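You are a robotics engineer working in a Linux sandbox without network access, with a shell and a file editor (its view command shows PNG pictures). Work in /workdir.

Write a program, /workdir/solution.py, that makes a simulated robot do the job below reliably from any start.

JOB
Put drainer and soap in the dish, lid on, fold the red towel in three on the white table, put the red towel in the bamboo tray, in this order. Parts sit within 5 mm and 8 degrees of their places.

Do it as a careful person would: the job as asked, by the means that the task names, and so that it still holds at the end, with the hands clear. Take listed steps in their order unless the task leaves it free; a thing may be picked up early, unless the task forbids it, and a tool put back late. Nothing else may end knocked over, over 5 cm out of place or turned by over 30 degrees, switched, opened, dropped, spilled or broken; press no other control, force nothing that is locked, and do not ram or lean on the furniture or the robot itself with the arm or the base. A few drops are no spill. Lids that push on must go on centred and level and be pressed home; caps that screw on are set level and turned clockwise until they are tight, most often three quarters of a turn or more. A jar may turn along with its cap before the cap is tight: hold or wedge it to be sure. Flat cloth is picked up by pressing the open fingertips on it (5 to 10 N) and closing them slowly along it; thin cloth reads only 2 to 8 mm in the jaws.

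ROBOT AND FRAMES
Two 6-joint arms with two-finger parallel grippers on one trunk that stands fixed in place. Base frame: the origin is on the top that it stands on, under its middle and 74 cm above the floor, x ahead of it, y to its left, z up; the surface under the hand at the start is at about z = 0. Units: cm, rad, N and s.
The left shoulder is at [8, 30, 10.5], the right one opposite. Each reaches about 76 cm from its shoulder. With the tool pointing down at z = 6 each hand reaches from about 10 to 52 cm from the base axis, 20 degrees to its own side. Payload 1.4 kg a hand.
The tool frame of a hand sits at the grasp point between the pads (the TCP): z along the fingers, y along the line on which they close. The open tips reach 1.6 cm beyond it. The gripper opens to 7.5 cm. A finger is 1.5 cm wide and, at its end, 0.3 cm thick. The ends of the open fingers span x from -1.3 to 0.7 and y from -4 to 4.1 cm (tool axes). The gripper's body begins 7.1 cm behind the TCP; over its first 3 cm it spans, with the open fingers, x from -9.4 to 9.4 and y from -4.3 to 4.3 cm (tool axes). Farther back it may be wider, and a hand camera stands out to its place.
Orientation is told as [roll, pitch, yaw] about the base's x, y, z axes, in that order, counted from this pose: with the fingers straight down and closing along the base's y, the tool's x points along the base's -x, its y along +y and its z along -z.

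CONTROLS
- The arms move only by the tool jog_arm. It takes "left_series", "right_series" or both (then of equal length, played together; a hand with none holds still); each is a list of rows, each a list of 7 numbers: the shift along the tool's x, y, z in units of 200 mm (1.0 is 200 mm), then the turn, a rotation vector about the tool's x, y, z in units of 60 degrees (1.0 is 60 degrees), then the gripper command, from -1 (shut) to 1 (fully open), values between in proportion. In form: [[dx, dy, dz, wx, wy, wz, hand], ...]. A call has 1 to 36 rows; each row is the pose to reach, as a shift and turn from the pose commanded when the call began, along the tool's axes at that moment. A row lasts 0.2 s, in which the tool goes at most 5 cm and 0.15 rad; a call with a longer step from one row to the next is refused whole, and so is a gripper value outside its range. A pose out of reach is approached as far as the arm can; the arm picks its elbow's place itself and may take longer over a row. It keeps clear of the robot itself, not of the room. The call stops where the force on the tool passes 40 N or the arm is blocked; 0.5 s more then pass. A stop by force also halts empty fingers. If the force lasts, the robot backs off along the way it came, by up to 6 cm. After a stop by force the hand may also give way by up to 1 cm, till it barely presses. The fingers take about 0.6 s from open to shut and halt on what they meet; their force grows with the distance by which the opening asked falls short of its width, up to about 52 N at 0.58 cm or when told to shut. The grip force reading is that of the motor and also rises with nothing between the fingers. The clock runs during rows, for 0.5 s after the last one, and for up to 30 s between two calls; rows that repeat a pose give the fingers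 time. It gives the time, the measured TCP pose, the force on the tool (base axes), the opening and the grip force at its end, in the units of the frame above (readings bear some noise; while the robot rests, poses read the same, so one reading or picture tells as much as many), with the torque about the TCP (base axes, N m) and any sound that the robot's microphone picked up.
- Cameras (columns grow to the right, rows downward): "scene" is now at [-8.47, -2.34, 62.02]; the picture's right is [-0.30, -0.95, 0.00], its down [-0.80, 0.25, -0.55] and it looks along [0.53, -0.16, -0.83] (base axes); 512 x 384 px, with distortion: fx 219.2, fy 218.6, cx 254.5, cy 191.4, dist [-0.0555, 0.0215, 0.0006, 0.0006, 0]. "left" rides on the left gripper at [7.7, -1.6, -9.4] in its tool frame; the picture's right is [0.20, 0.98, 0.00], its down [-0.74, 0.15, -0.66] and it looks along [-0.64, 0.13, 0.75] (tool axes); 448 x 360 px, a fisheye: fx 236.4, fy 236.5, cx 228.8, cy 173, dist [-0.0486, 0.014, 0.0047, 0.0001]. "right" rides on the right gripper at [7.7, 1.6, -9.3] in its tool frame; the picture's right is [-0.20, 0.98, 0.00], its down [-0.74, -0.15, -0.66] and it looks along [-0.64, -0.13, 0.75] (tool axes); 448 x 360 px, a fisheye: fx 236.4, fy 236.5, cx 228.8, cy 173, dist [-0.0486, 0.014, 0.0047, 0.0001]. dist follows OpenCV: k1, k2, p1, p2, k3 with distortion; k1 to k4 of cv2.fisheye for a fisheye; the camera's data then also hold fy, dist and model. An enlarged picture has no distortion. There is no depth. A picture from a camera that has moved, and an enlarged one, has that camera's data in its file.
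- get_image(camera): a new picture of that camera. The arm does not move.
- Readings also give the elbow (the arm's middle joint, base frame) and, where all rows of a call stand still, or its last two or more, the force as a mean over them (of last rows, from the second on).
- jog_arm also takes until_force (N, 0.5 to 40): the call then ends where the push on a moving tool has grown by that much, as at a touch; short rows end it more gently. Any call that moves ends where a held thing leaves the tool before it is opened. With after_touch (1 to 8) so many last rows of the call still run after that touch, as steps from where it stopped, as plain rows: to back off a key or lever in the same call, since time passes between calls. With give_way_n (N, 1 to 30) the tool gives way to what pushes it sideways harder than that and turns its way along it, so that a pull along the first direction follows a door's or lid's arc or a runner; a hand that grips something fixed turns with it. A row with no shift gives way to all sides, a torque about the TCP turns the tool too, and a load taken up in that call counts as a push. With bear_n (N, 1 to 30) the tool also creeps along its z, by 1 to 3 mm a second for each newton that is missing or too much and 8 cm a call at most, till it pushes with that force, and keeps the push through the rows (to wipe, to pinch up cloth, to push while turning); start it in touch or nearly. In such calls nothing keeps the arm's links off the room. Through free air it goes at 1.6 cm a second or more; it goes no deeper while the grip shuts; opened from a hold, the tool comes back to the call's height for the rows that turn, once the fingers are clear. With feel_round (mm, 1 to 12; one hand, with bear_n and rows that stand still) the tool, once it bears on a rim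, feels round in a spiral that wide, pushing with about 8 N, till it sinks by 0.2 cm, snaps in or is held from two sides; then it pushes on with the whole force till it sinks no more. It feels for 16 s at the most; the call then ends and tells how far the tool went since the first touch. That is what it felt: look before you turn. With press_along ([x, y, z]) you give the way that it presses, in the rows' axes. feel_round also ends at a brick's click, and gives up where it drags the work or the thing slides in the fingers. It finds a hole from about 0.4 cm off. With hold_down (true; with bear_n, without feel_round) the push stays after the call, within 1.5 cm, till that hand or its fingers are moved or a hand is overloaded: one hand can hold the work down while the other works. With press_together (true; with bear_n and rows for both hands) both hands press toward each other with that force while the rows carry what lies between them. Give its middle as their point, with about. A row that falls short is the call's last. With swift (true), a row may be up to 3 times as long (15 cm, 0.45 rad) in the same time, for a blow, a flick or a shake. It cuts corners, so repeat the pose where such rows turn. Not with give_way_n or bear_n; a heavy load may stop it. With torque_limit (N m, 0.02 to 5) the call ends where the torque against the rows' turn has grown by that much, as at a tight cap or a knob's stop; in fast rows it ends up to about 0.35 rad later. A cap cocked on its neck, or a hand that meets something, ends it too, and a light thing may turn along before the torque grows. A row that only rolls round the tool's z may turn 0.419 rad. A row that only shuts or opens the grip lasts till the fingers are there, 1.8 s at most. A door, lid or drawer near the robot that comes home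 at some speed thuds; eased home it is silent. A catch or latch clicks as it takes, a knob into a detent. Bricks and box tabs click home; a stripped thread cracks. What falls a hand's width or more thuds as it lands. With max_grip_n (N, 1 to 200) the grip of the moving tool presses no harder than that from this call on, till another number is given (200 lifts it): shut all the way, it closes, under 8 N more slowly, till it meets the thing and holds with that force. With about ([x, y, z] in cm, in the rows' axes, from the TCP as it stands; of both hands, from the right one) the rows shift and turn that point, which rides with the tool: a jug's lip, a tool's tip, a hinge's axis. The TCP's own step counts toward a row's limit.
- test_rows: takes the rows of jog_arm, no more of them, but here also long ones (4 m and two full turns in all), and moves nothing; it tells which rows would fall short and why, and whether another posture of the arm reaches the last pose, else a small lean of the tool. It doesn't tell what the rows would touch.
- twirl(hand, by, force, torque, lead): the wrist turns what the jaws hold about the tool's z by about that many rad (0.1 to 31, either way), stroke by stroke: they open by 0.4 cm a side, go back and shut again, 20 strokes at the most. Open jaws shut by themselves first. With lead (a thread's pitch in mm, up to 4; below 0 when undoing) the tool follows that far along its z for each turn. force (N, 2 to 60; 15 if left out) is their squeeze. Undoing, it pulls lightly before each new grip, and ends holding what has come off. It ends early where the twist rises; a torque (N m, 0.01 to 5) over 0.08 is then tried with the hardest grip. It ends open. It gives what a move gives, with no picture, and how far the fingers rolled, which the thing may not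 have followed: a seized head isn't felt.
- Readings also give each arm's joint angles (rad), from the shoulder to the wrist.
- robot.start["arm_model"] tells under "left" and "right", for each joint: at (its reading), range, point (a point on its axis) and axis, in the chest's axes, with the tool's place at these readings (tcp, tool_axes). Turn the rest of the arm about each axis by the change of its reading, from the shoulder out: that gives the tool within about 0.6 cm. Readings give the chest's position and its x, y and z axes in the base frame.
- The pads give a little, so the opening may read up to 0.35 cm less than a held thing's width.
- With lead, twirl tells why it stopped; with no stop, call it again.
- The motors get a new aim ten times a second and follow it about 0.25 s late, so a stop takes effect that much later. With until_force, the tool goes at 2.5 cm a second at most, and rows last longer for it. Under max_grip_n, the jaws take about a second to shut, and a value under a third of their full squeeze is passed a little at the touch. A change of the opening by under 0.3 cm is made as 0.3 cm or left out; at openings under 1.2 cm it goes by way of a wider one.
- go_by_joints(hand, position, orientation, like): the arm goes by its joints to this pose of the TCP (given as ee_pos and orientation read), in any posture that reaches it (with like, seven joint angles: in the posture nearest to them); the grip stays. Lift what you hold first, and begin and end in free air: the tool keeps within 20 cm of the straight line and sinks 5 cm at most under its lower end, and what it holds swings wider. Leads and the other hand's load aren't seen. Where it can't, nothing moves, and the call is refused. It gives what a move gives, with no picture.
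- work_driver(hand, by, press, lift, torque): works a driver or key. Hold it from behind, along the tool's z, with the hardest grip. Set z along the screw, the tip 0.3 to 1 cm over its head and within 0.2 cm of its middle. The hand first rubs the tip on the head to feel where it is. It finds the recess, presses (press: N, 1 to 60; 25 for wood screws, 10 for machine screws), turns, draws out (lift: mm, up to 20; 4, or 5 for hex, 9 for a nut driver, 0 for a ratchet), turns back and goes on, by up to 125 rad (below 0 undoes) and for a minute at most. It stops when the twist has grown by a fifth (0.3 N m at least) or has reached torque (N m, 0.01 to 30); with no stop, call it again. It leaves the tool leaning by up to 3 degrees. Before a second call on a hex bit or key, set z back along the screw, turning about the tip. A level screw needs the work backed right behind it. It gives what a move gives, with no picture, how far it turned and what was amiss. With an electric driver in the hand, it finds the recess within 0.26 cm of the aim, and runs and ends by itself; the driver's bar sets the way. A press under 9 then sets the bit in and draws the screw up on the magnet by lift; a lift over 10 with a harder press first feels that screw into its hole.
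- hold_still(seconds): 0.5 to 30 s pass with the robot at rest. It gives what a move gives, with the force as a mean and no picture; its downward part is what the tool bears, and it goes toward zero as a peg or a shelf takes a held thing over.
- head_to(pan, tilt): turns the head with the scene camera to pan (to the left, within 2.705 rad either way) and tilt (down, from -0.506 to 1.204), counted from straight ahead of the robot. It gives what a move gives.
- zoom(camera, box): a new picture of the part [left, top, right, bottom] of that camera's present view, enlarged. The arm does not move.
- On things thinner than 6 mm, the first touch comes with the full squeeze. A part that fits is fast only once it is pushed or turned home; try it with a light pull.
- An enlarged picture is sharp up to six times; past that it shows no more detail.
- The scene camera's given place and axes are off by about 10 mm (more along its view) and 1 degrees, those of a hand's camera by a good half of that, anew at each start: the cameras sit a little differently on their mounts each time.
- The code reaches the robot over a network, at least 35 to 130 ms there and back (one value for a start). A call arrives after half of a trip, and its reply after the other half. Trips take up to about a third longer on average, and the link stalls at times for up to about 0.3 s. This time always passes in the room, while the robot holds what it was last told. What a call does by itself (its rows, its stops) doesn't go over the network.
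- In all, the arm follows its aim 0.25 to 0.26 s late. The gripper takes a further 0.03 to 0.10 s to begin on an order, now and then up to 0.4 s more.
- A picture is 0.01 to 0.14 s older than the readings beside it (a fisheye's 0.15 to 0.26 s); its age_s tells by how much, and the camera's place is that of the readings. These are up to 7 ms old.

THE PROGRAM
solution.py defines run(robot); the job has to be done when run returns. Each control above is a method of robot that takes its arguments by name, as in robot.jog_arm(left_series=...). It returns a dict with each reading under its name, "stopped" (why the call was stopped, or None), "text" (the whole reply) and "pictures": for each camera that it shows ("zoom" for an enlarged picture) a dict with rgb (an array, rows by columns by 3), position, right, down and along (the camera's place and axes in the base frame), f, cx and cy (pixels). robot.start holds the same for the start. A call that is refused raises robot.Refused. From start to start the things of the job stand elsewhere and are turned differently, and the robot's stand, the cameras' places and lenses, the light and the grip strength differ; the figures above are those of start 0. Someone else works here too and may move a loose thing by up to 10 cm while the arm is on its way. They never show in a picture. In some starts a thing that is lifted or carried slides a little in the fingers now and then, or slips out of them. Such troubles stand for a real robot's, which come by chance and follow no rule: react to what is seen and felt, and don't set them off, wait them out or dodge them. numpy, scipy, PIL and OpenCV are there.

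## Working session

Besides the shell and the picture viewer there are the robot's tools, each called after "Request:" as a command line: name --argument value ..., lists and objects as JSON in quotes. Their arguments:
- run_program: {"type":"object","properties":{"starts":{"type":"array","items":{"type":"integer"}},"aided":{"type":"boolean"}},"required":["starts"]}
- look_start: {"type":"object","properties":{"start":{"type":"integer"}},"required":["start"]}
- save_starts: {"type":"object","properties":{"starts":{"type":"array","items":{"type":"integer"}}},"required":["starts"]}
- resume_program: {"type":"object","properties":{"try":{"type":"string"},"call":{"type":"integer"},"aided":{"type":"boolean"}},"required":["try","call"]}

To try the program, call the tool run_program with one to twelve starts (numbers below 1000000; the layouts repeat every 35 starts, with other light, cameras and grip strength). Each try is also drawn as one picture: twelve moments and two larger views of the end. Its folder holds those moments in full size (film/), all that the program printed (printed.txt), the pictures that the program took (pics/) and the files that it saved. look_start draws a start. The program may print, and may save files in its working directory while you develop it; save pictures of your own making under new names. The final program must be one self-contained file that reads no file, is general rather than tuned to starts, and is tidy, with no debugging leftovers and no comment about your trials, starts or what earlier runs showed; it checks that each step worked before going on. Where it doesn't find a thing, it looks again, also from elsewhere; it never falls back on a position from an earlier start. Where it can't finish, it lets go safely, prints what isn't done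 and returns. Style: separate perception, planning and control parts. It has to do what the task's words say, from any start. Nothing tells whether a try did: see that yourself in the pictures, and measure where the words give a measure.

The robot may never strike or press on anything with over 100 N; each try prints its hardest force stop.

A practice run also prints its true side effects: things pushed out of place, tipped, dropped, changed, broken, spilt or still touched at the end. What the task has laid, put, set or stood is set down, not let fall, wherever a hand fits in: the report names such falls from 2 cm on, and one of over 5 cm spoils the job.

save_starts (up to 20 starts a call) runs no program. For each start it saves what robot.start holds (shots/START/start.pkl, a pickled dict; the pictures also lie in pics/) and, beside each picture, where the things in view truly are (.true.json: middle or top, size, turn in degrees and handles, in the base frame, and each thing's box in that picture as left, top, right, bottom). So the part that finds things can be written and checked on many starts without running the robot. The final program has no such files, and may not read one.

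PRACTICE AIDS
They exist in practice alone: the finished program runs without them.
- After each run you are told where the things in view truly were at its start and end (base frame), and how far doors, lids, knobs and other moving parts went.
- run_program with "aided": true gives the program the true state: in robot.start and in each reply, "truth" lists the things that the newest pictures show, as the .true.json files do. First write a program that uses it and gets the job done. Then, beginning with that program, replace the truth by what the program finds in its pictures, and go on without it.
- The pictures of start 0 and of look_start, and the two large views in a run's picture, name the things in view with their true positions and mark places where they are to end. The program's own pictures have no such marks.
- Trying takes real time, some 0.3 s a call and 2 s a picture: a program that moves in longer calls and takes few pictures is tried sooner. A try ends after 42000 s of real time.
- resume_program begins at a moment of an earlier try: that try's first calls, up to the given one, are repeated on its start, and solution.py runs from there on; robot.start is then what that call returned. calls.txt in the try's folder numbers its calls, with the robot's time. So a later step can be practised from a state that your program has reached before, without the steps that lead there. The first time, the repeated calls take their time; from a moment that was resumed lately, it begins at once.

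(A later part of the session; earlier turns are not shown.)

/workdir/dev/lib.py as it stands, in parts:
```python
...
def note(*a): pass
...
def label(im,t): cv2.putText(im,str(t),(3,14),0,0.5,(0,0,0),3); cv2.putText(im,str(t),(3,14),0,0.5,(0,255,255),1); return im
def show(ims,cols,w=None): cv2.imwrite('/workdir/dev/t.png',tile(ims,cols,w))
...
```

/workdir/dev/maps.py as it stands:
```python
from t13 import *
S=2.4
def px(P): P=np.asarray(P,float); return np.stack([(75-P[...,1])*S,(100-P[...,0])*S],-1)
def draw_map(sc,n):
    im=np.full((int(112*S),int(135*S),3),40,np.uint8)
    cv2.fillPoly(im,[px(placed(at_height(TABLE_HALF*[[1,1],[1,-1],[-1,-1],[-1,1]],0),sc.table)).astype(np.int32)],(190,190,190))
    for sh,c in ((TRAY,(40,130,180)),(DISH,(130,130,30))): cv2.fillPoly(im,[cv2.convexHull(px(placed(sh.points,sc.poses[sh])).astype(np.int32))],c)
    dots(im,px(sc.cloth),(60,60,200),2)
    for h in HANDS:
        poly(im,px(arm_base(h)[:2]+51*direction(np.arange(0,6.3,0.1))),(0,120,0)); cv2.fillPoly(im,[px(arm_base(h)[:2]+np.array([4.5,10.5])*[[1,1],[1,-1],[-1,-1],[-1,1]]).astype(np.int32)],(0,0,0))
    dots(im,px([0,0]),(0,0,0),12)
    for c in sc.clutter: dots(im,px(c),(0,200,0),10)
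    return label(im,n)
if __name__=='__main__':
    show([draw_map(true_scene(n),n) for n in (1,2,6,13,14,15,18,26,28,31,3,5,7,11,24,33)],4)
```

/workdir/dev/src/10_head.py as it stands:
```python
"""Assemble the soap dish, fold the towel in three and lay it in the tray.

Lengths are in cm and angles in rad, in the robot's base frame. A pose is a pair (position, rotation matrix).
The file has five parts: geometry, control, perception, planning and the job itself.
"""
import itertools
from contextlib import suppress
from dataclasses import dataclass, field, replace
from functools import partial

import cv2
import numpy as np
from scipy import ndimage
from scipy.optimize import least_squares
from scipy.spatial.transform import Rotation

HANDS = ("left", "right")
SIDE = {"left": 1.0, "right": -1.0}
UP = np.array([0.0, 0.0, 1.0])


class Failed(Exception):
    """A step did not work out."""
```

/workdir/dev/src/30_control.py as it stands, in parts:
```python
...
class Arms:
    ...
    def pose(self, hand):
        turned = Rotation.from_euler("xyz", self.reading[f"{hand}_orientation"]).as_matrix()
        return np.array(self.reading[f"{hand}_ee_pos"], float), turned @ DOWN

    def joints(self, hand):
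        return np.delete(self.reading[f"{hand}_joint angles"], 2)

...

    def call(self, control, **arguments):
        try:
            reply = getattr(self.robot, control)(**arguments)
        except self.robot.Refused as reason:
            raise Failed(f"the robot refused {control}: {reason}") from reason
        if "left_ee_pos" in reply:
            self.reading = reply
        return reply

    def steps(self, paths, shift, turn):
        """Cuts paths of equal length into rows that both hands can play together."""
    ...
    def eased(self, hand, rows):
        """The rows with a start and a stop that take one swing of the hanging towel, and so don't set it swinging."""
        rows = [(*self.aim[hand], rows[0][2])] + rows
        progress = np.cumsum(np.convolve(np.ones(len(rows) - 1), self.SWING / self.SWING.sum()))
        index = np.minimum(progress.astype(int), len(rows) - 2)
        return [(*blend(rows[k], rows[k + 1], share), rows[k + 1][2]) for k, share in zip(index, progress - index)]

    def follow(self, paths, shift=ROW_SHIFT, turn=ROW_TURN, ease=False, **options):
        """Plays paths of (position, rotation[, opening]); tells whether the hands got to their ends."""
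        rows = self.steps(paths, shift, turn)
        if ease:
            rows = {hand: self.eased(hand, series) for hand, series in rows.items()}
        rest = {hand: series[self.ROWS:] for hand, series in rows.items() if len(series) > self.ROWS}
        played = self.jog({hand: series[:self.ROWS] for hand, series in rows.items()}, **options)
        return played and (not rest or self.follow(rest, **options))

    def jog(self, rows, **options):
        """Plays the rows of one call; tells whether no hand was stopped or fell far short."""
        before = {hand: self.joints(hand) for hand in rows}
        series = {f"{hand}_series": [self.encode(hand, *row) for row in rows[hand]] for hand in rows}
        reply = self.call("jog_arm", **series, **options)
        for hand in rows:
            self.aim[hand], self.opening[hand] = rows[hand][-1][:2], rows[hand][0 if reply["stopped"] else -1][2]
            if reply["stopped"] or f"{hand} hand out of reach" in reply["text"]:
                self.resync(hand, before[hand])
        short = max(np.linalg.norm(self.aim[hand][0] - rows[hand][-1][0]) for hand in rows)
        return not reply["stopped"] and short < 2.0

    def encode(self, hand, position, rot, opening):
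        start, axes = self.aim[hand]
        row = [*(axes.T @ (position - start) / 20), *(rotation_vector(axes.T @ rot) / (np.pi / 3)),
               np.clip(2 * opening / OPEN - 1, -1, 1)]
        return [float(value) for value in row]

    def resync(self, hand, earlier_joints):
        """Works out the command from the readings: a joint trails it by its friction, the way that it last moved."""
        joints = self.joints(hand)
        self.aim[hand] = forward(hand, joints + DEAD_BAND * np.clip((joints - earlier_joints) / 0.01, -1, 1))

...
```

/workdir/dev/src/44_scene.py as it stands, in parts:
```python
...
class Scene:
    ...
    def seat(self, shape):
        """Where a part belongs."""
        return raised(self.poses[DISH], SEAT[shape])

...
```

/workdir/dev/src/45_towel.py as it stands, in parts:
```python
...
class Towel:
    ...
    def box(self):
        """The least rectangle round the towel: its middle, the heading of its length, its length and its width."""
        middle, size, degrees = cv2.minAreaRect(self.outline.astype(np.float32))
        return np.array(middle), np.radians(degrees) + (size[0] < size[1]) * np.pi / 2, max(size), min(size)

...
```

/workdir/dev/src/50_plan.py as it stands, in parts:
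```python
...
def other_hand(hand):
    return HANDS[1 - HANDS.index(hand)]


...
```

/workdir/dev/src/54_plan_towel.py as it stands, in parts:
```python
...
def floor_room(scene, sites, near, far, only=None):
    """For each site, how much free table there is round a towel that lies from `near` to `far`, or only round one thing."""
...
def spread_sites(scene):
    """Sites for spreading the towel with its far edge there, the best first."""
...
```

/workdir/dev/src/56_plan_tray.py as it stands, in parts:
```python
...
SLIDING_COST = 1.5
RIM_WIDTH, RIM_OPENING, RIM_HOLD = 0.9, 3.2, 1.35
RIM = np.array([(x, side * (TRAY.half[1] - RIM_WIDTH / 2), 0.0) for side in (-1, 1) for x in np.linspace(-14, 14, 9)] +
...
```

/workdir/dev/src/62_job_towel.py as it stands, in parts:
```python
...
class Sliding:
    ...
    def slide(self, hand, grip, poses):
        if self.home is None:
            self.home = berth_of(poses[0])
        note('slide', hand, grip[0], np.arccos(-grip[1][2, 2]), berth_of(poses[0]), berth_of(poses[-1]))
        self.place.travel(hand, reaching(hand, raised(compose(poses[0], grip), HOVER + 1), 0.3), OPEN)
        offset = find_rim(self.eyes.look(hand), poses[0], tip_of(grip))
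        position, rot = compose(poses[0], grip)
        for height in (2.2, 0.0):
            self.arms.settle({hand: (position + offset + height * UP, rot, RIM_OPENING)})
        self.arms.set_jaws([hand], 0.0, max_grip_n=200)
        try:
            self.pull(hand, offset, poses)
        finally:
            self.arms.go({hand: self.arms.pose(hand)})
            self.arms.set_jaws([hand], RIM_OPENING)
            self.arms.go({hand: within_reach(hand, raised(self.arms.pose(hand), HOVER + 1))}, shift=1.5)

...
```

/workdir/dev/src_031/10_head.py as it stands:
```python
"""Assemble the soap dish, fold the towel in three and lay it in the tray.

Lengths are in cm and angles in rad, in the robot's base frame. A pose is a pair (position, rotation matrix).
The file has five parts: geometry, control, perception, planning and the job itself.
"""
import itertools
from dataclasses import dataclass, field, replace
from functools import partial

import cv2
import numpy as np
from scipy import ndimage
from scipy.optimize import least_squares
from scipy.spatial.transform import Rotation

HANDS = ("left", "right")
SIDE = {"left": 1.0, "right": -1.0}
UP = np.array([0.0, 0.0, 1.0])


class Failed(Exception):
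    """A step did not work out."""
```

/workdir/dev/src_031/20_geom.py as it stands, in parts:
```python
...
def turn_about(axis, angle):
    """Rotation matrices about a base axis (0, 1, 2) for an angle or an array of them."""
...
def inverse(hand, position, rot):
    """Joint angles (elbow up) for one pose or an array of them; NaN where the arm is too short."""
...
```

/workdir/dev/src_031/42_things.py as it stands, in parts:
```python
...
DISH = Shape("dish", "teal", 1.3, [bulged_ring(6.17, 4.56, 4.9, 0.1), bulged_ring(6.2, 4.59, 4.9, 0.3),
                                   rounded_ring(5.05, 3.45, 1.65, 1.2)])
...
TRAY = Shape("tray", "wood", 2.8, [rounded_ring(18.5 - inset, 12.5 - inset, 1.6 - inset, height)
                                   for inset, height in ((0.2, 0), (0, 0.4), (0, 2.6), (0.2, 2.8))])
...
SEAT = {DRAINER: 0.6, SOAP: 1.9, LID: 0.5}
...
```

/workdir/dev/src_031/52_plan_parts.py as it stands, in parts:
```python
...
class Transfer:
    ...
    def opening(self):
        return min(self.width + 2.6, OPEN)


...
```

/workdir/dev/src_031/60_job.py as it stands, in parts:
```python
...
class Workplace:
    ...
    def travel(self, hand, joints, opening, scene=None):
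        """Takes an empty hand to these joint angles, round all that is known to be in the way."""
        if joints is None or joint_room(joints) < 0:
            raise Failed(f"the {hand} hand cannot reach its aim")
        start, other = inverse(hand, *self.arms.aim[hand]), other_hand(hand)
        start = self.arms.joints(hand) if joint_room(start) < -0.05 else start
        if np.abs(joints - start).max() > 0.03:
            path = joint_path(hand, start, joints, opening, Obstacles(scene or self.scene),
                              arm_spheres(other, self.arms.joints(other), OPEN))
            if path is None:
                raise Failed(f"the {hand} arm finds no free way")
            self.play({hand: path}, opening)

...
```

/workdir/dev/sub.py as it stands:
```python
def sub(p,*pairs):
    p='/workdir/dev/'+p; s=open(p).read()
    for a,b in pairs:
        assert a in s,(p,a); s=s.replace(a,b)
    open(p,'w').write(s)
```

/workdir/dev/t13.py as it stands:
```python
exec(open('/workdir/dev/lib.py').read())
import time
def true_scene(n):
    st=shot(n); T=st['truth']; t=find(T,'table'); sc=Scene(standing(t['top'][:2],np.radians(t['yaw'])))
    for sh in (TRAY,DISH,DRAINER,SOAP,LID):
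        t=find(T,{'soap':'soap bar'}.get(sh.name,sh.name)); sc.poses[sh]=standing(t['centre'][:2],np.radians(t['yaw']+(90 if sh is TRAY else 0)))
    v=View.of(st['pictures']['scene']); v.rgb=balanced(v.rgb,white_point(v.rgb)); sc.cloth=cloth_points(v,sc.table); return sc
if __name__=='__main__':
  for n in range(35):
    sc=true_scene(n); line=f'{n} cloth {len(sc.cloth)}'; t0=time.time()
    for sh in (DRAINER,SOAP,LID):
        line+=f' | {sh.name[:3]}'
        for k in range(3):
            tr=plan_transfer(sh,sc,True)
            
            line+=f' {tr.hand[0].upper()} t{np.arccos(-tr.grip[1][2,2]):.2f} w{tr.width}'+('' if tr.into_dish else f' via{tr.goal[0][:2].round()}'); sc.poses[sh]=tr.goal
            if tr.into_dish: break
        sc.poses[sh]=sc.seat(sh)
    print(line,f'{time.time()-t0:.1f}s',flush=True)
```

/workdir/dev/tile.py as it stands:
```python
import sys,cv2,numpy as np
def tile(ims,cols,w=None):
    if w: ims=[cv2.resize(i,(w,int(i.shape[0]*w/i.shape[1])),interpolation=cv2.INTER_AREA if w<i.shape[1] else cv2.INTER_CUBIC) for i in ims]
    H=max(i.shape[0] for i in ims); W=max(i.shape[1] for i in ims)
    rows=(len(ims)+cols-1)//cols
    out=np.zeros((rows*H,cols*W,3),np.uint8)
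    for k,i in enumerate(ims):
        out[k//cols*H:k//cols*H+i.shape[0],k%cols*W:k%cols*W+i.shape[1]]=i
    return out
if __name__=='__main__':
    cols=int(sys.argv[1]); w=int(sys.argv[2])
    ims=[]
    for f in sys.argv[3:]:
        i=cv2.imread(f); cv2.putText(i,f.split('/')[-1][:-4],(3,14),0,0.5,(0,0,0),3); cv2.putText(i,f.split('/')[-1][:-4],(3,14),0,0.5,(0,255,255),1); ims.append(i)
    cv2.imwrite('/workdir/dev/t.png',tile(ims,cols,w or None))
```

View /workdir/dev/t.png

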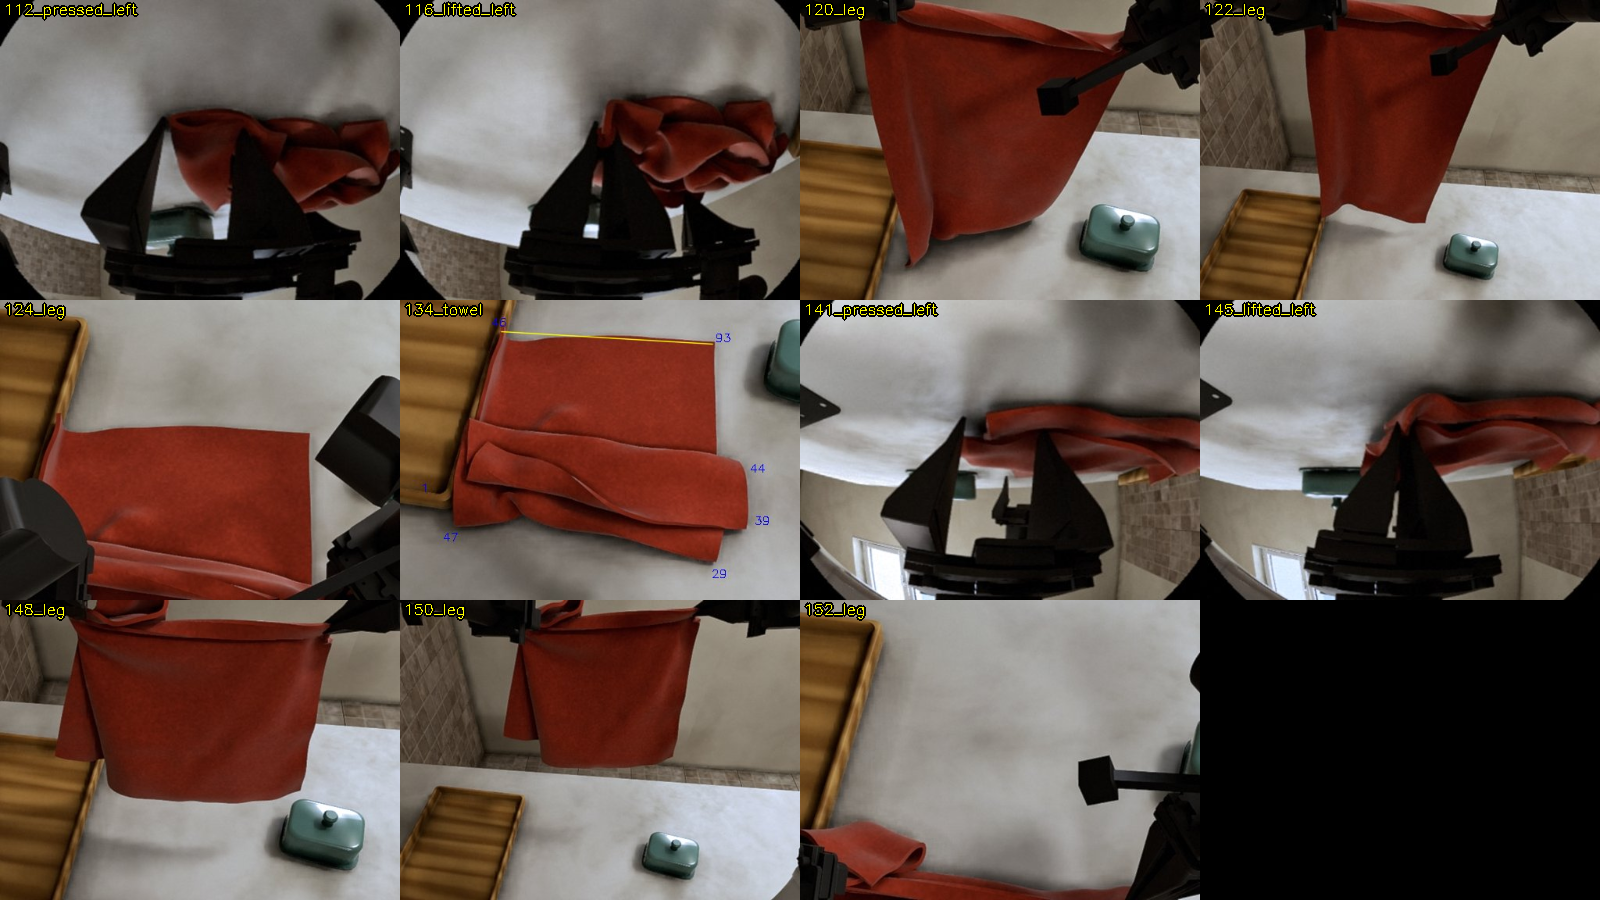

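```bash
cd /workdir/dev; awk '($1>=323 && $1<=341) || ($1>=414 && $1<=472) || $1>=623' ../runs/032_start81/out.txt | grep -vE 'found|flat|T l|site' | cut -c1-140; python3 - <<'E'
exec(open('/workdir/dev/lib.py').read())
fs=[f for f in sorted(glob.glob('/workdir/runs/032_start81/*.jpg')) if (264<int(f.split('/')[-1][:3])<284 or 414<int(f.split('/')[-1][:3])<440)]
show([label(cv2.resize(cv2.imread(f),(400,300)),f.split('/')[-1][:-4]) for f in fs],5,320)
E
ls -la ../runs/032_start81/log.pkl; sed -n '322,342p;640,650p' ../runs/032_start81/calls.txt | cut -c1-150
```

```text
324 431s/1880 ! jog_arm  [right hand out of reach, approached as far as the arm can: row 6 (row 6: the arm would meet the robot's body; shor
325 431s/1882 failed the towel has slipped or caught
326 433s/1894 ! jog_arm  [right hand out of reach, approached as far as the arm can: row 7 (row 7: the arm would meet the robot's body; shor
339 441s/1920 towel [[23.07,4.45],1.02,20.92,17.02] 275.34 0 False
339 441s/1923 pinch left [22.47,13.35] 0.31 1.00
340 448s/1930 ! jog_arm stopped in row 10 (left hand): the force on the tool passed its limit at 51 N (the readings are from after the 
340 448s/1930 failed an arm was stopped on its way
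414 550s/2451 towel [[19.75,1.18],1.26,36.65,17.20] 441.41 0 False
414 550s/2454 pinch left [29.81,11.85] 0.09 0.69
415 558s/2463 pinch right [22.03,-16.13] 0.13 0.21
418 562s/2473 aimed left [-2.66,-0.99] 0.58
419 562s/2475 aimed right [-3.27,0.7] 0.74
420 565s/2488 pressed {left:[[-0.06,0.22,-0.05],[-1.90,2.80,9.40]],right:[[-0.42,-0.28,0.41],[1.40,-0.40,16.90]]}
424 567s/2510 lifted {left:0.26,right:0.19}
446 592s/2662 towel [[20.1,-1.31],1.37,43.66,16.11] 491.84 0 False
446 592s/2667 pinch left [15.48,-11.41] 0.09 0.40
447 605s/2681 pinch right [20.09,-21.16] 0.41 1.50
450 610s/2690 aimed left [-0.9,-1.15] 0.56
451 610s/2691 aimed right [-0.51,-0.39] 0.90
452 613s/2708 pressed {left:[[0.36,0.08,1.31],[-1.50,-0.90,15.30]],right:[[0.08,-0.64,1.09],[-7.00,2.40,28.20]]}
456 616s/2727 lifted {left:0.38,right:0.00}
460 617s/2735 aimed right [-0.13,-0.21] 0.86
461 620s/2749 pressed {right:[[-0.35,-0.7,1.16],[-6.80,1.60,29.60]]}
464 622s/2764 lifted {right:0.00}
467 624s/2773 aimed right [0.07,0.07] 0.85
468 626s/2789 pressed {right:[[-0.03,-0.49,1.29],[-11.80,1.60,29.90]]}
471 629s/2804 lifted {right:0.00}
472 629s/2805 failed the fingers get no hold of the towel
623 847s/3577 towel [[44.66,-6.98],1.56,31.10,18.88] 543.00 1 True
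623 847s/3579 stow 0.70 [32.81,31.53,3.5] [0.28,0.22]
623 847s/3579 pinch left [38.1,4.59] 0.28 0.19
624 853s/3585 pinch right [37.85,-18.41] 0.22 0.60
627 858s/3590 aimed left [-0.05,0.0] 0.89
628 858s/3591 aimed right [-0.35,0.0] 0.91
631 862s/3610 pressed {left:[[2.34,0.1,0.78],[-6.60,4.40,2.70]],right:[[1.15,-0.07,0.72],[-3.40,-1.30,5.00]]}
635 866s/3636 lifted {left:0.83,right:0.78}
644 878s/3706 tray off [5.07,-5.51] 58.47
644 878s/3706 slide left [-0.1,-12.05,2.95] 0.00 [32.81,31.53,3.5] [37.88,26.03,4.52]
645 880s/3709 ! jog_arm  [left hand out of reach, approached as far as the arm can: row 6 (row 6: the arm would meet the other arm; short by
645 880s/3709 failed an arm was stopped on its way
649 886s/3717 tray off [5.08,-5.5] 58.52
649 886s/3717 slide left [-0.1,12.05,2.95] 0.00 [32.8,31.52,3.5] [37.88,26.03,4.52]
651 890s/3724 rim at 0.30
654 893s/3728 rim 0.78 [0.07,12.04,2.67]
658 902s/3761 slid [-0.09,-0.07,-0.41] [-0.0,0.01,0.02] 0.78 [-0.90,-1.00,-0.10]
665 909s/3770 tray off [0.15,-0.16] -1.40
665 909s/3770 FAILED Traceback (most recent call last):
  File "solution.py", line 2517, in run
    try: f(robot)
         ~^^^^^^^
  File "solution.py", line 2576, in run
    finish(place, Folding(place, Sliding(place)))
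    ~~~~~~^^^^^^^^^^^^^^^^^^^^^^^^^^^^^^^^^^^^^^^
  File "solution.py", line 2558, in finish
    try: F.run(); measure(F, 'laid')
         ~~~~~^^
  File "solution.py", line 2341, in run
    raise Failed("the towel does not lie folded in the tray")
<run_path>.Failed: the towel does not lie folded in the tray
-rw-r--r-- 1 agent agent 19298011 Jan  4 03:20 ../runs/032_start81/log.pkl
322 426.6 s get_image
323 426.7 s get_image
324 430.8 s jog_arm
325 430.8 s zoom
326 433.2 s jog_arm
327 433.3 s get_image
328 433.4 s get_image
329 437.9 s jog_arm
330 441.2 s jog_arm
331 441.3 s get_image
332 441.4 s zoom
333 441.6 s zoom
334 441.7 s zoom
335 442.0 s zoom
336 442.1 s zoom
337 442.2 s zoom
338 442.4 s get_image
339 442.5 s zoom
340 448.3 s jog_arm
341 452.1 s jog_arm
342 452.2 s get_image
640 875.2 s jog_arm
641 875.3 s zoom
642 877.7 s jog_arm
643 877.7 s get_image
644 877.8 s get_image
645 879.8 s jog_arm
646 883.4 s jog_arm
647 886.5 s jog_arm
648 886.6 s get_image
649 886.7 s zoom
650 890.2 s jog_arm
```

View /workdir/dev/t.png

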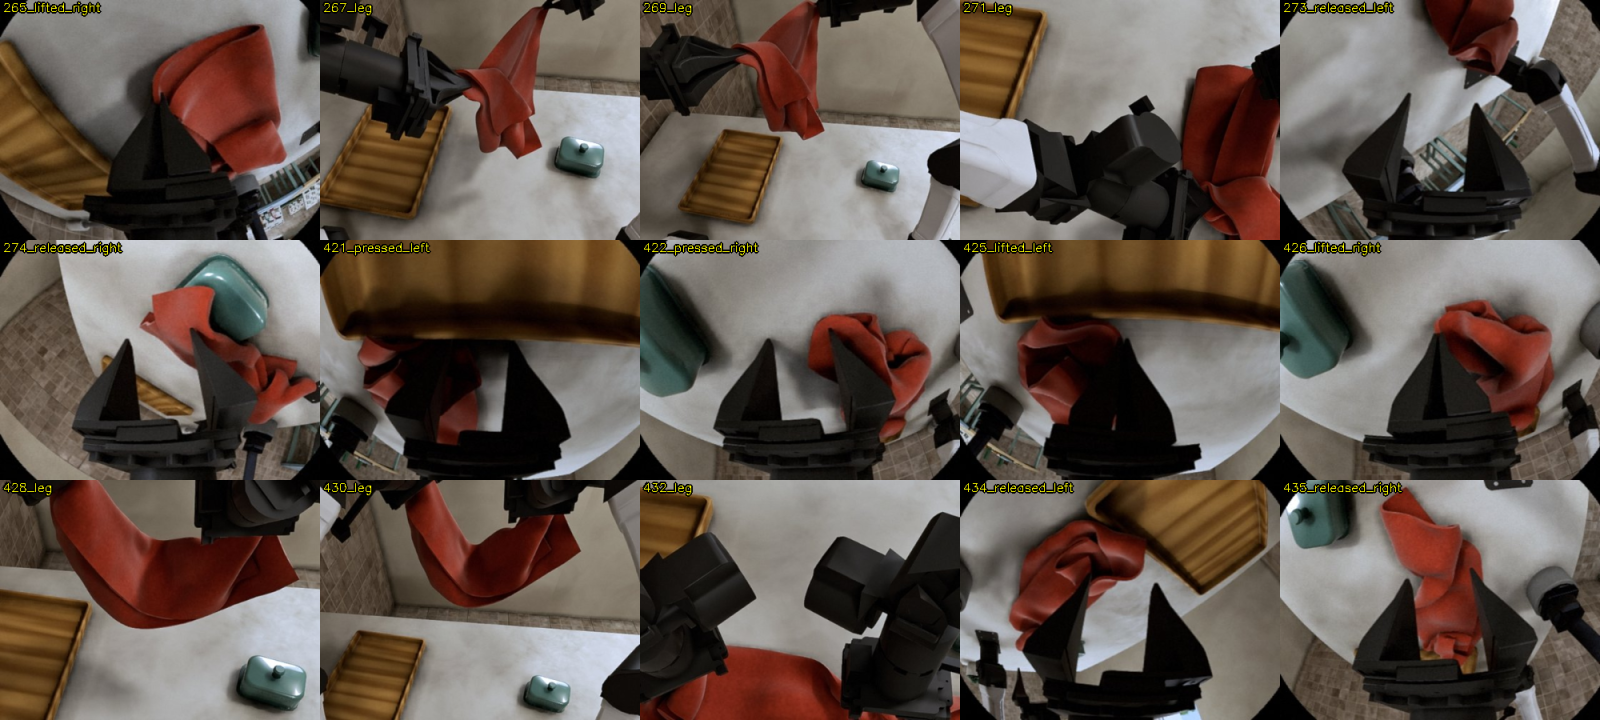

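```bash
cd /workdir/dev; cat > t48.py <<'E'
exec(open('/workdir/dev/lib.py').read())
st,log=pickle.load(open('/workdir/runs/%s/log.pkl'%sys.argv[1],'rb'))
for n in map(int,sys.argv[3:]):
    _,name,kw,r=log[n-1]; h=sys.argv[2]
    print(n,name,[ (k,len(v)) for k,v in kw.items() if 'series' in k],np.array(r[h+'_ee_pos']),np.delete(r[h+'_joint angles'],2),r[h+'_wrist_force'],(r['stopped'] or '')[:400])
E
python3 t48.py 032_start81 left 326 329 330 340 341; python3 t48.py 032_start81 right 324 326 330; python3 t48.py 032_start76 left 214 216 217 218;  awk '$1>=180' ../runs/032_start76/out.txt | grep -vE 'found|flat' | cut -c1-150
```

```text
326 jog_arm [('left_series', 9), ('right_series', 9)] [27.26 -0.24  8.56] [0.72 0.51 1.43 1.33 1.29 1.32] [-3.6, 2.0, -3.0] 
329 jog_arm [('right_series', 18)] [27.26 -0.25  8.57] [0.72 0.51 1.43 1.33 1.29 1.32] [-1.2, -0.9, -1.6] 
330 jog_arm [('left_series', 14)] [35.29 11.54 16.17] [ 0.65 -0.06  1.8   0.85  1.64 -0.43] [4.8, -4.9, 4.0] 
340 jog_arm [('left_series', 16)] [29.57 13.93  4.71] [ 0.72  0.05  2.08  0.89  1.54 -1.11] [-1.6, 1.2, 3.1] stopped in row 10 (left hand): the force on the tool passed its limit at 51 N (the readings are from after the stop); the commanded pose is now the measured one
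341 jog_arm [('left_series', 16)] [28.94 29.97 43.25] [ 0.04 -0.6   1.41  1.01  1.62  0.01] [1.0, 2.4, -4.5] 
324 jog_arm [('left_series', 34), ('right_series', 34)] [14.61  0.92  6.46] [ 1.41 -0.14  2.28  0.61  2.04  1.65] [-1.4, 5.1, 2.5] 
326 jog_arm [('left_series', 9), ('right_series', 9)] [14.47  0.87  6.46] [ 1.41 -0.15  2.28  0.61  2.04  1.64] [-0.1, 6.2, 1.7] 
330 jog_arm [('left_series', 14)] [ 29.22 -29.67  43.43] [ 0.03 -0.59  1.4   1.01  1.59 -0.01] [0.6, 2.3, 2.4] 
214 jog_arm [('left_series', 13)] [21.84 31.2   6.51] [ 0.16 -0.38  2.37  1.13  1.56 -1.03] [0.4, 1.2, 2.4] 
216 jog_arm [('left_series', 2)] [21.31 31.24  4.16] [ 0.16 -0.35  2.44  1.05  1.57 -1.04] [-0.1, 1.1, 2.3] 
217 jog_arm [('left_series', 2)] [21.21 31.21  2.43] [ 0.17 -0.32  2.5   0.97  1.57 -1.03] [-0.4, -0.7, 1.1] stopped in row 2 (left hand): the force on the tool passed its limit at 40 N (the readings are from after the stop); the commanded pose is now the measured one
218 jog_arm [('left_series', 1)] [21.16 31.22  2.44] [ 0.17 -0.32  2.5   0.97  1.57 -1.03] [-1.6, 0.0, 1.5] 
184 216s/711 towel [[33.23,-4.11],0.84,32.14,17.19] 512.59 0 True
184 216s/711 T look [[26.8,-18.8,3.6],[47.5,1.5,2.0],[37.8,10.6,0.3],[18.5,-11.8,0.3]] 0.34 5.30
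184 216s/713 stow 1.28 [32.3,35.41,3.51] [0.22,0.22]
184 216s/713 pinch left [36.52,8.36] 0.22 0.08
185 222s/722 pinch right [21.22,-8.81] 0.22 0.42
188 226s/731 aimed left [0.26,-0.23] 0.90
189 226s/732 aimed right [-0.26,0.23] 0.69
192 230s/755 pressed {left:[[0.38,0.23,0.47],[-4.60,5.50,12.60]],right:[[1.34,-0.8,0.91],[0.50,5.00,5.90]]}
196 237s/798 lifted {left:0.86,right:0.99}
200 244s/843 T leg [[48.8,23.3,9.8],[37.9,50.5,7.9],[34.8,48.1,18.1],[43.1,23.6,16.9]] 0.14 20.80
202 247s/872 T leg [[46.4,22.2,2.7],[36.6,49.7,1.6],[25.8,44.2,2.6],[33.7,19.3,2.5]] 0.30 6.50
212 258s/896 towel [[33.4,33.65],1.91,30.96,20.12] 493.06 1 False
212 258s/896 T look [[45.7,21.9,2.7],[36.8,49.5,1.6],[24.5,45.2,0.9],[27.7,17.4,0.9]] 0.34 3.70
213 258s/896 M laid [[7.8,-17.4,2.7],[9.3,11.5,1.6]] [[-10.7,-15.2,0.9],[-3.7,11.9,0.9]] len 29.0 28.0 0.34 3.70
213 258s/896 tray off [10.8,8.92] 36.92
213 258s/896 slide left [-0.1,12.05,2.95] 0.00 [32.3,35.41,3.51] [43.1,44.33,4.15]
215 262s/902 rim at 0.00
217 264s/906 ! jog_arm stopped in row 2 (left hand): the force on the tool passed its limit at 40 N (the readings are from after the  
218 265s/909 rim 0.79 [0.06,11.9,2.44]
220 270s/932 slid [0.57,-0.09,0.13] [-0.0,-0.02,-0.01] 0.79 [0.80,-1.80,-0.60]
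227 276s/947 tray off [-0.85,0.13] 1.08
232 276s/950 towel [[47.45,42.93],2.53,30.95,20.21] 503.03 1 False
232 276s/950 T look [[62.9,41.3,2.1],[39.4,58.2,1.6],[31.9,47.6,0.9],[50.8,26.8,0.9]] 0.34 3.70
232 276s/950 STOWED True
233 276s/951 M end [[8.0,-17.5,2.1],[9.4,11.5,1.6]] [[-10.8,-15.2,0.9],[-3.6,12.0,0.9]] len 28.9 28.1 0.34 3.70
233 276s/951 DONE
```

```bash
cd /workdir/dev; python3 - <<'E'
import pickle
st,log=pickle.load(open('/workdir/runs/032_start81/log.pkl','rb'))
for n in (324,326,330,645): print(n,[l[:600] for l in log[n-1][3]['text'].split('\n') if not l.startswith(('left_','right_','chest','head','time'))])
E
```

```text
324 ["right hand out of reach, approached as far as the arm can: row 6 (row 6: the arm would meet the robot's body; short by 0.3 cm and 0.052 rad)", "left joints allow a turn about the tool's z of: [3.491, -0.698]", "right joints allow a turn about the tool's z of: [0.349, 0.0]"]
326 ["right hand out of reach, approached as far as the arm can: row 7 (row 7: the arm would meet the robot's body; short by 2.2 cm and 0.0 rad)", "left joints allow a turn about the tool's z of: [3.491, -0.698]", "right joints allow a turn about the tool's z of: [0.349, 0.0]"]
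330 ["left joints allow a turn about the tool's z of: [1.571, -2.618]"]
645 ['left hand out of reach, approached as far as the arm can: row 6 (row 6: the arm would meet the other arm; short by 2.8 cm and 0.017 rad)', "left joints allow a turn about the tool's z of: [0.698, 0.0]", 'stops so far: 1, the hardest at 51 N']
```

```bash
cd /workdir/dev; python3 - <<'E'
from sub import sub
s=open('src/30_control.py').read()
a=s.index('    def follow(self'); b=s.index('    def encode(self')
s=s[:a]+'''    def follow(self, paths, shift=ROW_SHIFT, turn=ROW_TURN, ease=False, **options):
        """Plays paths of (position, rotation[, opening]); tells whether the hands got to their ends."""
        rows = self.steps(paths, shift, turn)
        if ease:
            rows = {hand: self.eased(hand, series) for hand, series in rows.items()}
        for _ in range(8):
            done = self.jog({hand: series[:self.ROWS] for hand, series in rows.items()}, **options)
            rows = self.steps({hand: series[done:] for hand, series in rows.items()}, self.ROW_SHIFT, self.ROW_TURN)
            if not done or not any(rows.values()):
                return done > 0
        return False

    def jog(self, rows, **options):
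        """Plays one call, which ends where a row falls short. Gives the number of rows played; 0 after a mishap."""
        before = {hand: self.joints(hand) for hand in rows}
        series = {f"{hand}_series": [self.encode(hand, *row) for row in rows[hand]] for hand in rows}
        reply = self.call("jog_arm", **series, **options)
        short = re.search(r"out of reach.*?row (\\d+)", reply["text"])
        done = int(short[1]) if short else max(map(len, rows.values()))
        for hand, path in rows.items():
            self.aim[hand], self.opening[hand] = path[done - 1][:2], path[0 if reply["stopped"] else done - 1][2]
            if reply["stopped"] or f"{hand} hand out of reach" in reply["text"] or (short and self.lag(hand) > 2.0):
                self.resync(hand, before[hand])
        miss = max(np.linalg.norm(self.aim[hand][0] - path[done - 1][0]) for hand, path in rows.items())
        return 0 if reply["stopped"] or miss > 2.5 else done

'''+s[b:]
open('src/30_control.py','w').write(s)
sub('src/30_control.py',('''    def call(self, control''','''    def lag(self, hand):
        return np.linalg.norm(self.aim[hand][0] - self.pose(hand)[0])

    def call(self, control'''))
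sub('src/10_head.py',('import itertools\n','import itertools\nimport re\n'))
sub('src/60_job.py',('''        start, other = inverse(hand, *self.arms.aim[hand]), other_hand(hand)
''','''        if self.arms.lag(hand) > 2.5:
            note('LAG', hand, self.arms.lag(hand))
            self.arms.resync(hand, self.arms.joints(hand))
        start, other = inverse(hand, *self.arms.aim[hand]), other_hand(hand)
'''))
sub('src/56_plan_tray.py',('0.9, 3.2, 1.35','0.9, 3.2, 1.55'))
sub('src/62_job_towel.py',('rot, RIM_OPENING)})','rot, RIM_OPENING)}, shift=0.8)'))
E
head -c 1500 t22.py
```

```text
from maps import *
import lib,t13
notes=[]
t13.__dict__['note']=lambda *a: notes.append(a)
class FT:
    def __init__(s,site): s.e=[[Corner(at_site(site,0,sd*15.),0.) for sd in (-1,1)]]
    def open_edges(s): return s.e
def rect(site,a,b,h=15.): return px(at_site(site,np.array([a,a,b,b]),np.array([-h,h,h,-h])))
ims=[]
def tried(f,*a):
    try: return f(*a)
    except Failed: return None
for n in map(int,sys.argv[1:]) if len(sys.argv)>1 else range(35):
    sc=true_scene(n)
    for sh in SEAT: sc.poses[sh]=sc.seat(sh)
    st=shot(n); t=find(st['truth'],'towel'); v=View.of(st['pictures']['scene']); v.rgb=balanced(v.rgb,white_point(v.rgb)); tw=Towel(v,t['centre'][:2])
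    C=np.array(t['own_corners']); pair=[min(tw.corners,key=lambda c:distance(c.tip,C[k])) for k in (2,3)]; off=C[3,:2]-pair[1].tip
    for c in pair: c.tip=c.tip+off
    tw.likely_edges=lambda:[pair]
    im=draw_map(sc,n); t0=time.time(); notes.clear(); line=f'{n}'
    tl=lambda m:[round(float(np.arccos(-p.rot[2,2])),1) for p in m.pinches.values()]
    m=plan_spread(tw,sc); site=m.site if m else notes[0][1]; line+='' if m else ' spread NONE'; poly(im,rect(site,0,-30),(255,0,0))
    notes.clear(); m=plan_fold(FT(site),sc)
    if notes:
        site=m.site if m else notes[0][1]; line+=f' | fold {site} c{notes[0][2]:.1f} '+(f'{tl(m)}' if m else 'NONE'); poly(im,rect(site,0,16),(0,0,255))
        notes.clear(); sc.cloth=sc.cloth[:0]; m=tried(plan_stow,np.array([*at_site(site,8.5,0),site[2]+np.pi,18]),sc)
        line+='
```

```bash
cd /workdir/dev; cat > t49.py <<'E'
from maps import *
import lib,t13
out=[]
for n in range(35):
    sc=true_scene(n)
    for sh in SEAT: sc.poses[sh]=sc.seat(sh)
    a=spread_sites(sc)[:1]; b=spread_sites(replace(sc,poses={s:p for s,p in sc.poses.items() if s is not TRAY}))[:1]
    f=lambda s:'%d,%d,%d T%.0f D%.0f'%(*s[0,:2],np.degrees(s[0,2]),floor_room(sc,s,-26,3,TRAY)[0],floor_room(sc,s,-26,3,DISH)[0])
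    out.append(f'{n}: {f(a)} | {f(b)}')
for i in range(0,35,2): print('   '.join(o.ljust(48) for o in out[i:i+2]))
E
python3 t49.py
```

```text
0: 46,0,0 T18 D13 | 46,0,0 T18 D13                 1: 42,6,-29 T24 D5 | 42,6,-29 T24 D5            
2: 42,6,-29 T20 D12 | 42,6,-29 T20 D12             3: 46,2,0 T3 D2 | 42,6,-29 T-8 D7               
4: 46,0,0 T18 D6 | 46,0,0 T18 D6                   5: 40,2,-29 T3 D6 | 42,6,-29 T-1 D10            
6: 42,6,-29 T6 D14 | 42,6,-29 T6 D14               7: 42,0,0 T2 D2 | 44,4,10 T-2 D4                
8: 46,0,0 T10 D13 | 46,0,0 T10 D13                 9: 44,10,-20 T-0 D4 | 42,10,-29 T-4 D6          
10: 46,0,0 T12 D14 | 46,0,0 T12 D14                11: 40,-4,-10 T1 D1 | 46,0,0 T-4 D4             
12: 42,6,-29 T3 D7 | 42,6,-29 T3 D7                13: 44,14,-20 T2 D2 | 44,16,-20 T0 D4           
14: 44,16,-20 T6 D2 | 44,16,-20 T6 D2              15: 44,16,-20 T8 D1 | 44,16,-20 T8 D1           
16: 42,-6,29 T5 D5 | 46,0,0 T-4 D9                 17: 46,0,0 T10 D5 | 46,0,0 T10 D5               
18: 46,14,-29 T8 D2 | 46,14,-29 T8 D2              19: 46,0,0 T23 D11 | 46,0,0 T23 D11             
20: 46,0,0 T15 D8 | 46,0,0 T15 D8                  21: 44,-4,-10 T1 D25 | 46,0,0 T-0 D26           
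22: 46,0,0 T9 D10 | 46,0,0 T9 D10                  23: 46,0,0 T7 D26 | 46,0,0 T7 D26               
24: 42,-10,29 T4 D13 | 46,0,0 T-10 D29             25: 46,0,0 T8 D11 | 46,0,0 T8 D11               
26: 48,0,0 T26 D-1 | 48,0,0 T26 D-1                27: 42,-6,29 T5 D9 | 46,0,0 T-6 D21             
28: 42,6,-29 T17 D12 | 42,6,-29 T17 D12            29: 48,4,0 T10 D3 | 42,6,-29 T-3 D5             
30: 46,0,0 T21 D17 | 46,0,0 T21 D17                31: 42,6,-29 T14 D9 | 42,6,-29 T14 D9           
32: 46,0,0 T11 D8 | 46,0,0 T11 D8                  33: 42,6,-29 T15 D9 | 42,6,-29 T15 D9           
34: 46,0,0 T12 D14 | 46,0,0 T12 D14             
```

```bash
cd /workdir/dev; cat > t50.py <<'E'
exec(open('/workdir/dev/lib.py').read())
for R in sys.argv[1:]:
  for d in sorted(glob.glob('/workdir/runs/%s_start*'%R)):
    site=None; edges=[]
    for l in open(d+'/out.txt'):
        w=l.split()
        if ' fold site ' in l: site=np.array(eval(w[4])); c=w[5]; edges=[]
        if ' lower edge ' in l: edges.append(np.array(eval(w[5])))
        if ' towel [' in l: box=eval(w[3])
        if ' T look ' in l and site is not None and edges:
            C=np.array(eval(w[4])); e=edges[-1]; L=(C[:,:2]-e[:2])@turn_about(2,e[2])[:2,:2]
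            a,b=sorted([L[:2],L[2:]],key=lambda x:x[:,0].mean()); a,b=(x[np.argsort(-x[:,1])] for x in (a,b))
            print(d[-3:],site,c,'turn %d'%np.degrees(e[2]-site[2]),'bottom',a[:,0].round(1),'top',b[:,0].round(1),'side %.1f'%(b[:,1].mean()-a[:,1].mean()),'box %.1f %.1f'%tuple(box[2:]),w[5],len(edges)); site=None
E
python3 t50.py 030 032
```

```text
t36 [24.   16.   -0.52] 3.13 turn -4 bottom [0.  0.1] top [13.6 17.6] side 0.8 box 32.2 18.0 0.37 2
t40 [ 32.   -10.     0.17] 2.89 turn 0 bottom [0.1 0.2] top [16.6 17.9] side 1.3 box 31.5 18.8 0.39 2
t44 [24.   6.  -0.7] 3.12 turn 1 bottom [-0.1  0. ] top [16.6 14. ] side -1.0 box 30.9 17.6 0.37 2
t47 [32.    4.   -0.35] 3.31 turn 2 bottom [0.1 0.2] top [16.8 16.1] side 0.3 box 30.7 18.1 0.37 2
t49 [24.   26.   -0.17] 2.90 turn 9 bottom [0.1 1.6] top [13.5 14.7] side 0.5 box 30.9 19.1 0.37 3
t52 [30.   -4.    0.17] 2.51 turn 3 bottom [-0.1  0. ] top [16.7 16.4] side -0.4 box 31.1 18.4 0.38 2
t54 [28. -8.  0.] 2.34 turn 2 bottom [ 1.3 -0. ] top [15.2 15.2] side -1.1 box 31.6 17.4 0.36 2
t56 [ 30.   -10.     0.17] 2.28 turn 0 bottom [-0.  -0.1] top [16.6 16.5] side 0.1 box 30.9 17.9 0.37 2
t59 [ 28.   -16.     0.17] 1.32 turn -1 bottom [0.  0.2] top [15.6 16.8] side -0.6 box 31.4 17.6 0.37 2
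t61 [34.    0.   -0.17] 5.25 turn -9 bottom [-0.1  0. ] top [12.9 13.9] side 0.7 box 31.2 18.6 0.35 2
t66 [22.   24.   -0.35] 3.78 turn -5 bottom [-0.  -0.1] top [16.3 12.3] side -0.4 box 30.9 16.8 0.35 2
t68 [24.   6.  -0.7] 3.54 turn 0 bottom [-0.2  0.2] top [16.6 15. ] side -0.2 box 31.3 17.5 0.36 2
t70 [32.   -4.   -0.17] 2.68 turn 2 bottom [0.2 0.2] top [16.5 15.5] side 0.4 box 31.0 18.1 0.36 2
t72 [30.   6.  -0.7] 3.51 turn -3 bottom [-0.   0.1] top [16.2 14.3] side -0.2 box 31.1 17.7 0.35 2
t73 [38.  2.  0.] 3.85 turn -1 bottom [0.2 0. ] top [16.7 16.3] side 0.0 box 30.7 18.6 0.34 2
t74 [28.   -4.    0.17] 2.63 turn 0 bottom [0.1 0.2] top [16.1 17.1] side -0.1 box 30.5 17.7 0.37 2
t76 [28.   4.  -0.7] 2.80 turn 0 bottom [2.  1.7] top [15.3 12.5] side -0.4 box 32.1 17.2 0.34 2
t77 [22.  -6.   0.7] 2.89 turn 6 bottom [0. 0.] top [14.1 16.7] side 1.0 box 32.1 17.6 0.36 2
t78 [ 28.   -10.     0.17] 2.07 turn 10 bottom [0.2 0.4] top [16.8 13.7] side -1.6 box 30.8 18.6 0.37 2
t80 [30.   -8.    0.17] 2.59 turn 1 bottom [ 0.  -0.2] top [14.4 16.3] side 0.2 box 30.9 17.7 0.36 2
t81 [34. -6.  0.] 2.95 turn 0 bottom [0.2 0.2] top [15.9 17.3] side 0.1 box 31.3 18.9 0.37 2
t83 [20.   6.  -0.7] 3.69 turn -4 bottom [ 0. -0.] top [16.2 14.1] side -0.5 box 30.7 16.4 0.34 2
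t85 [24.   24.   -0.35] 3.62 turn -1 bottom [-0.  0.] top [17.8 14.9] side -1.3 box 31.7 18.2 0.39 2
```

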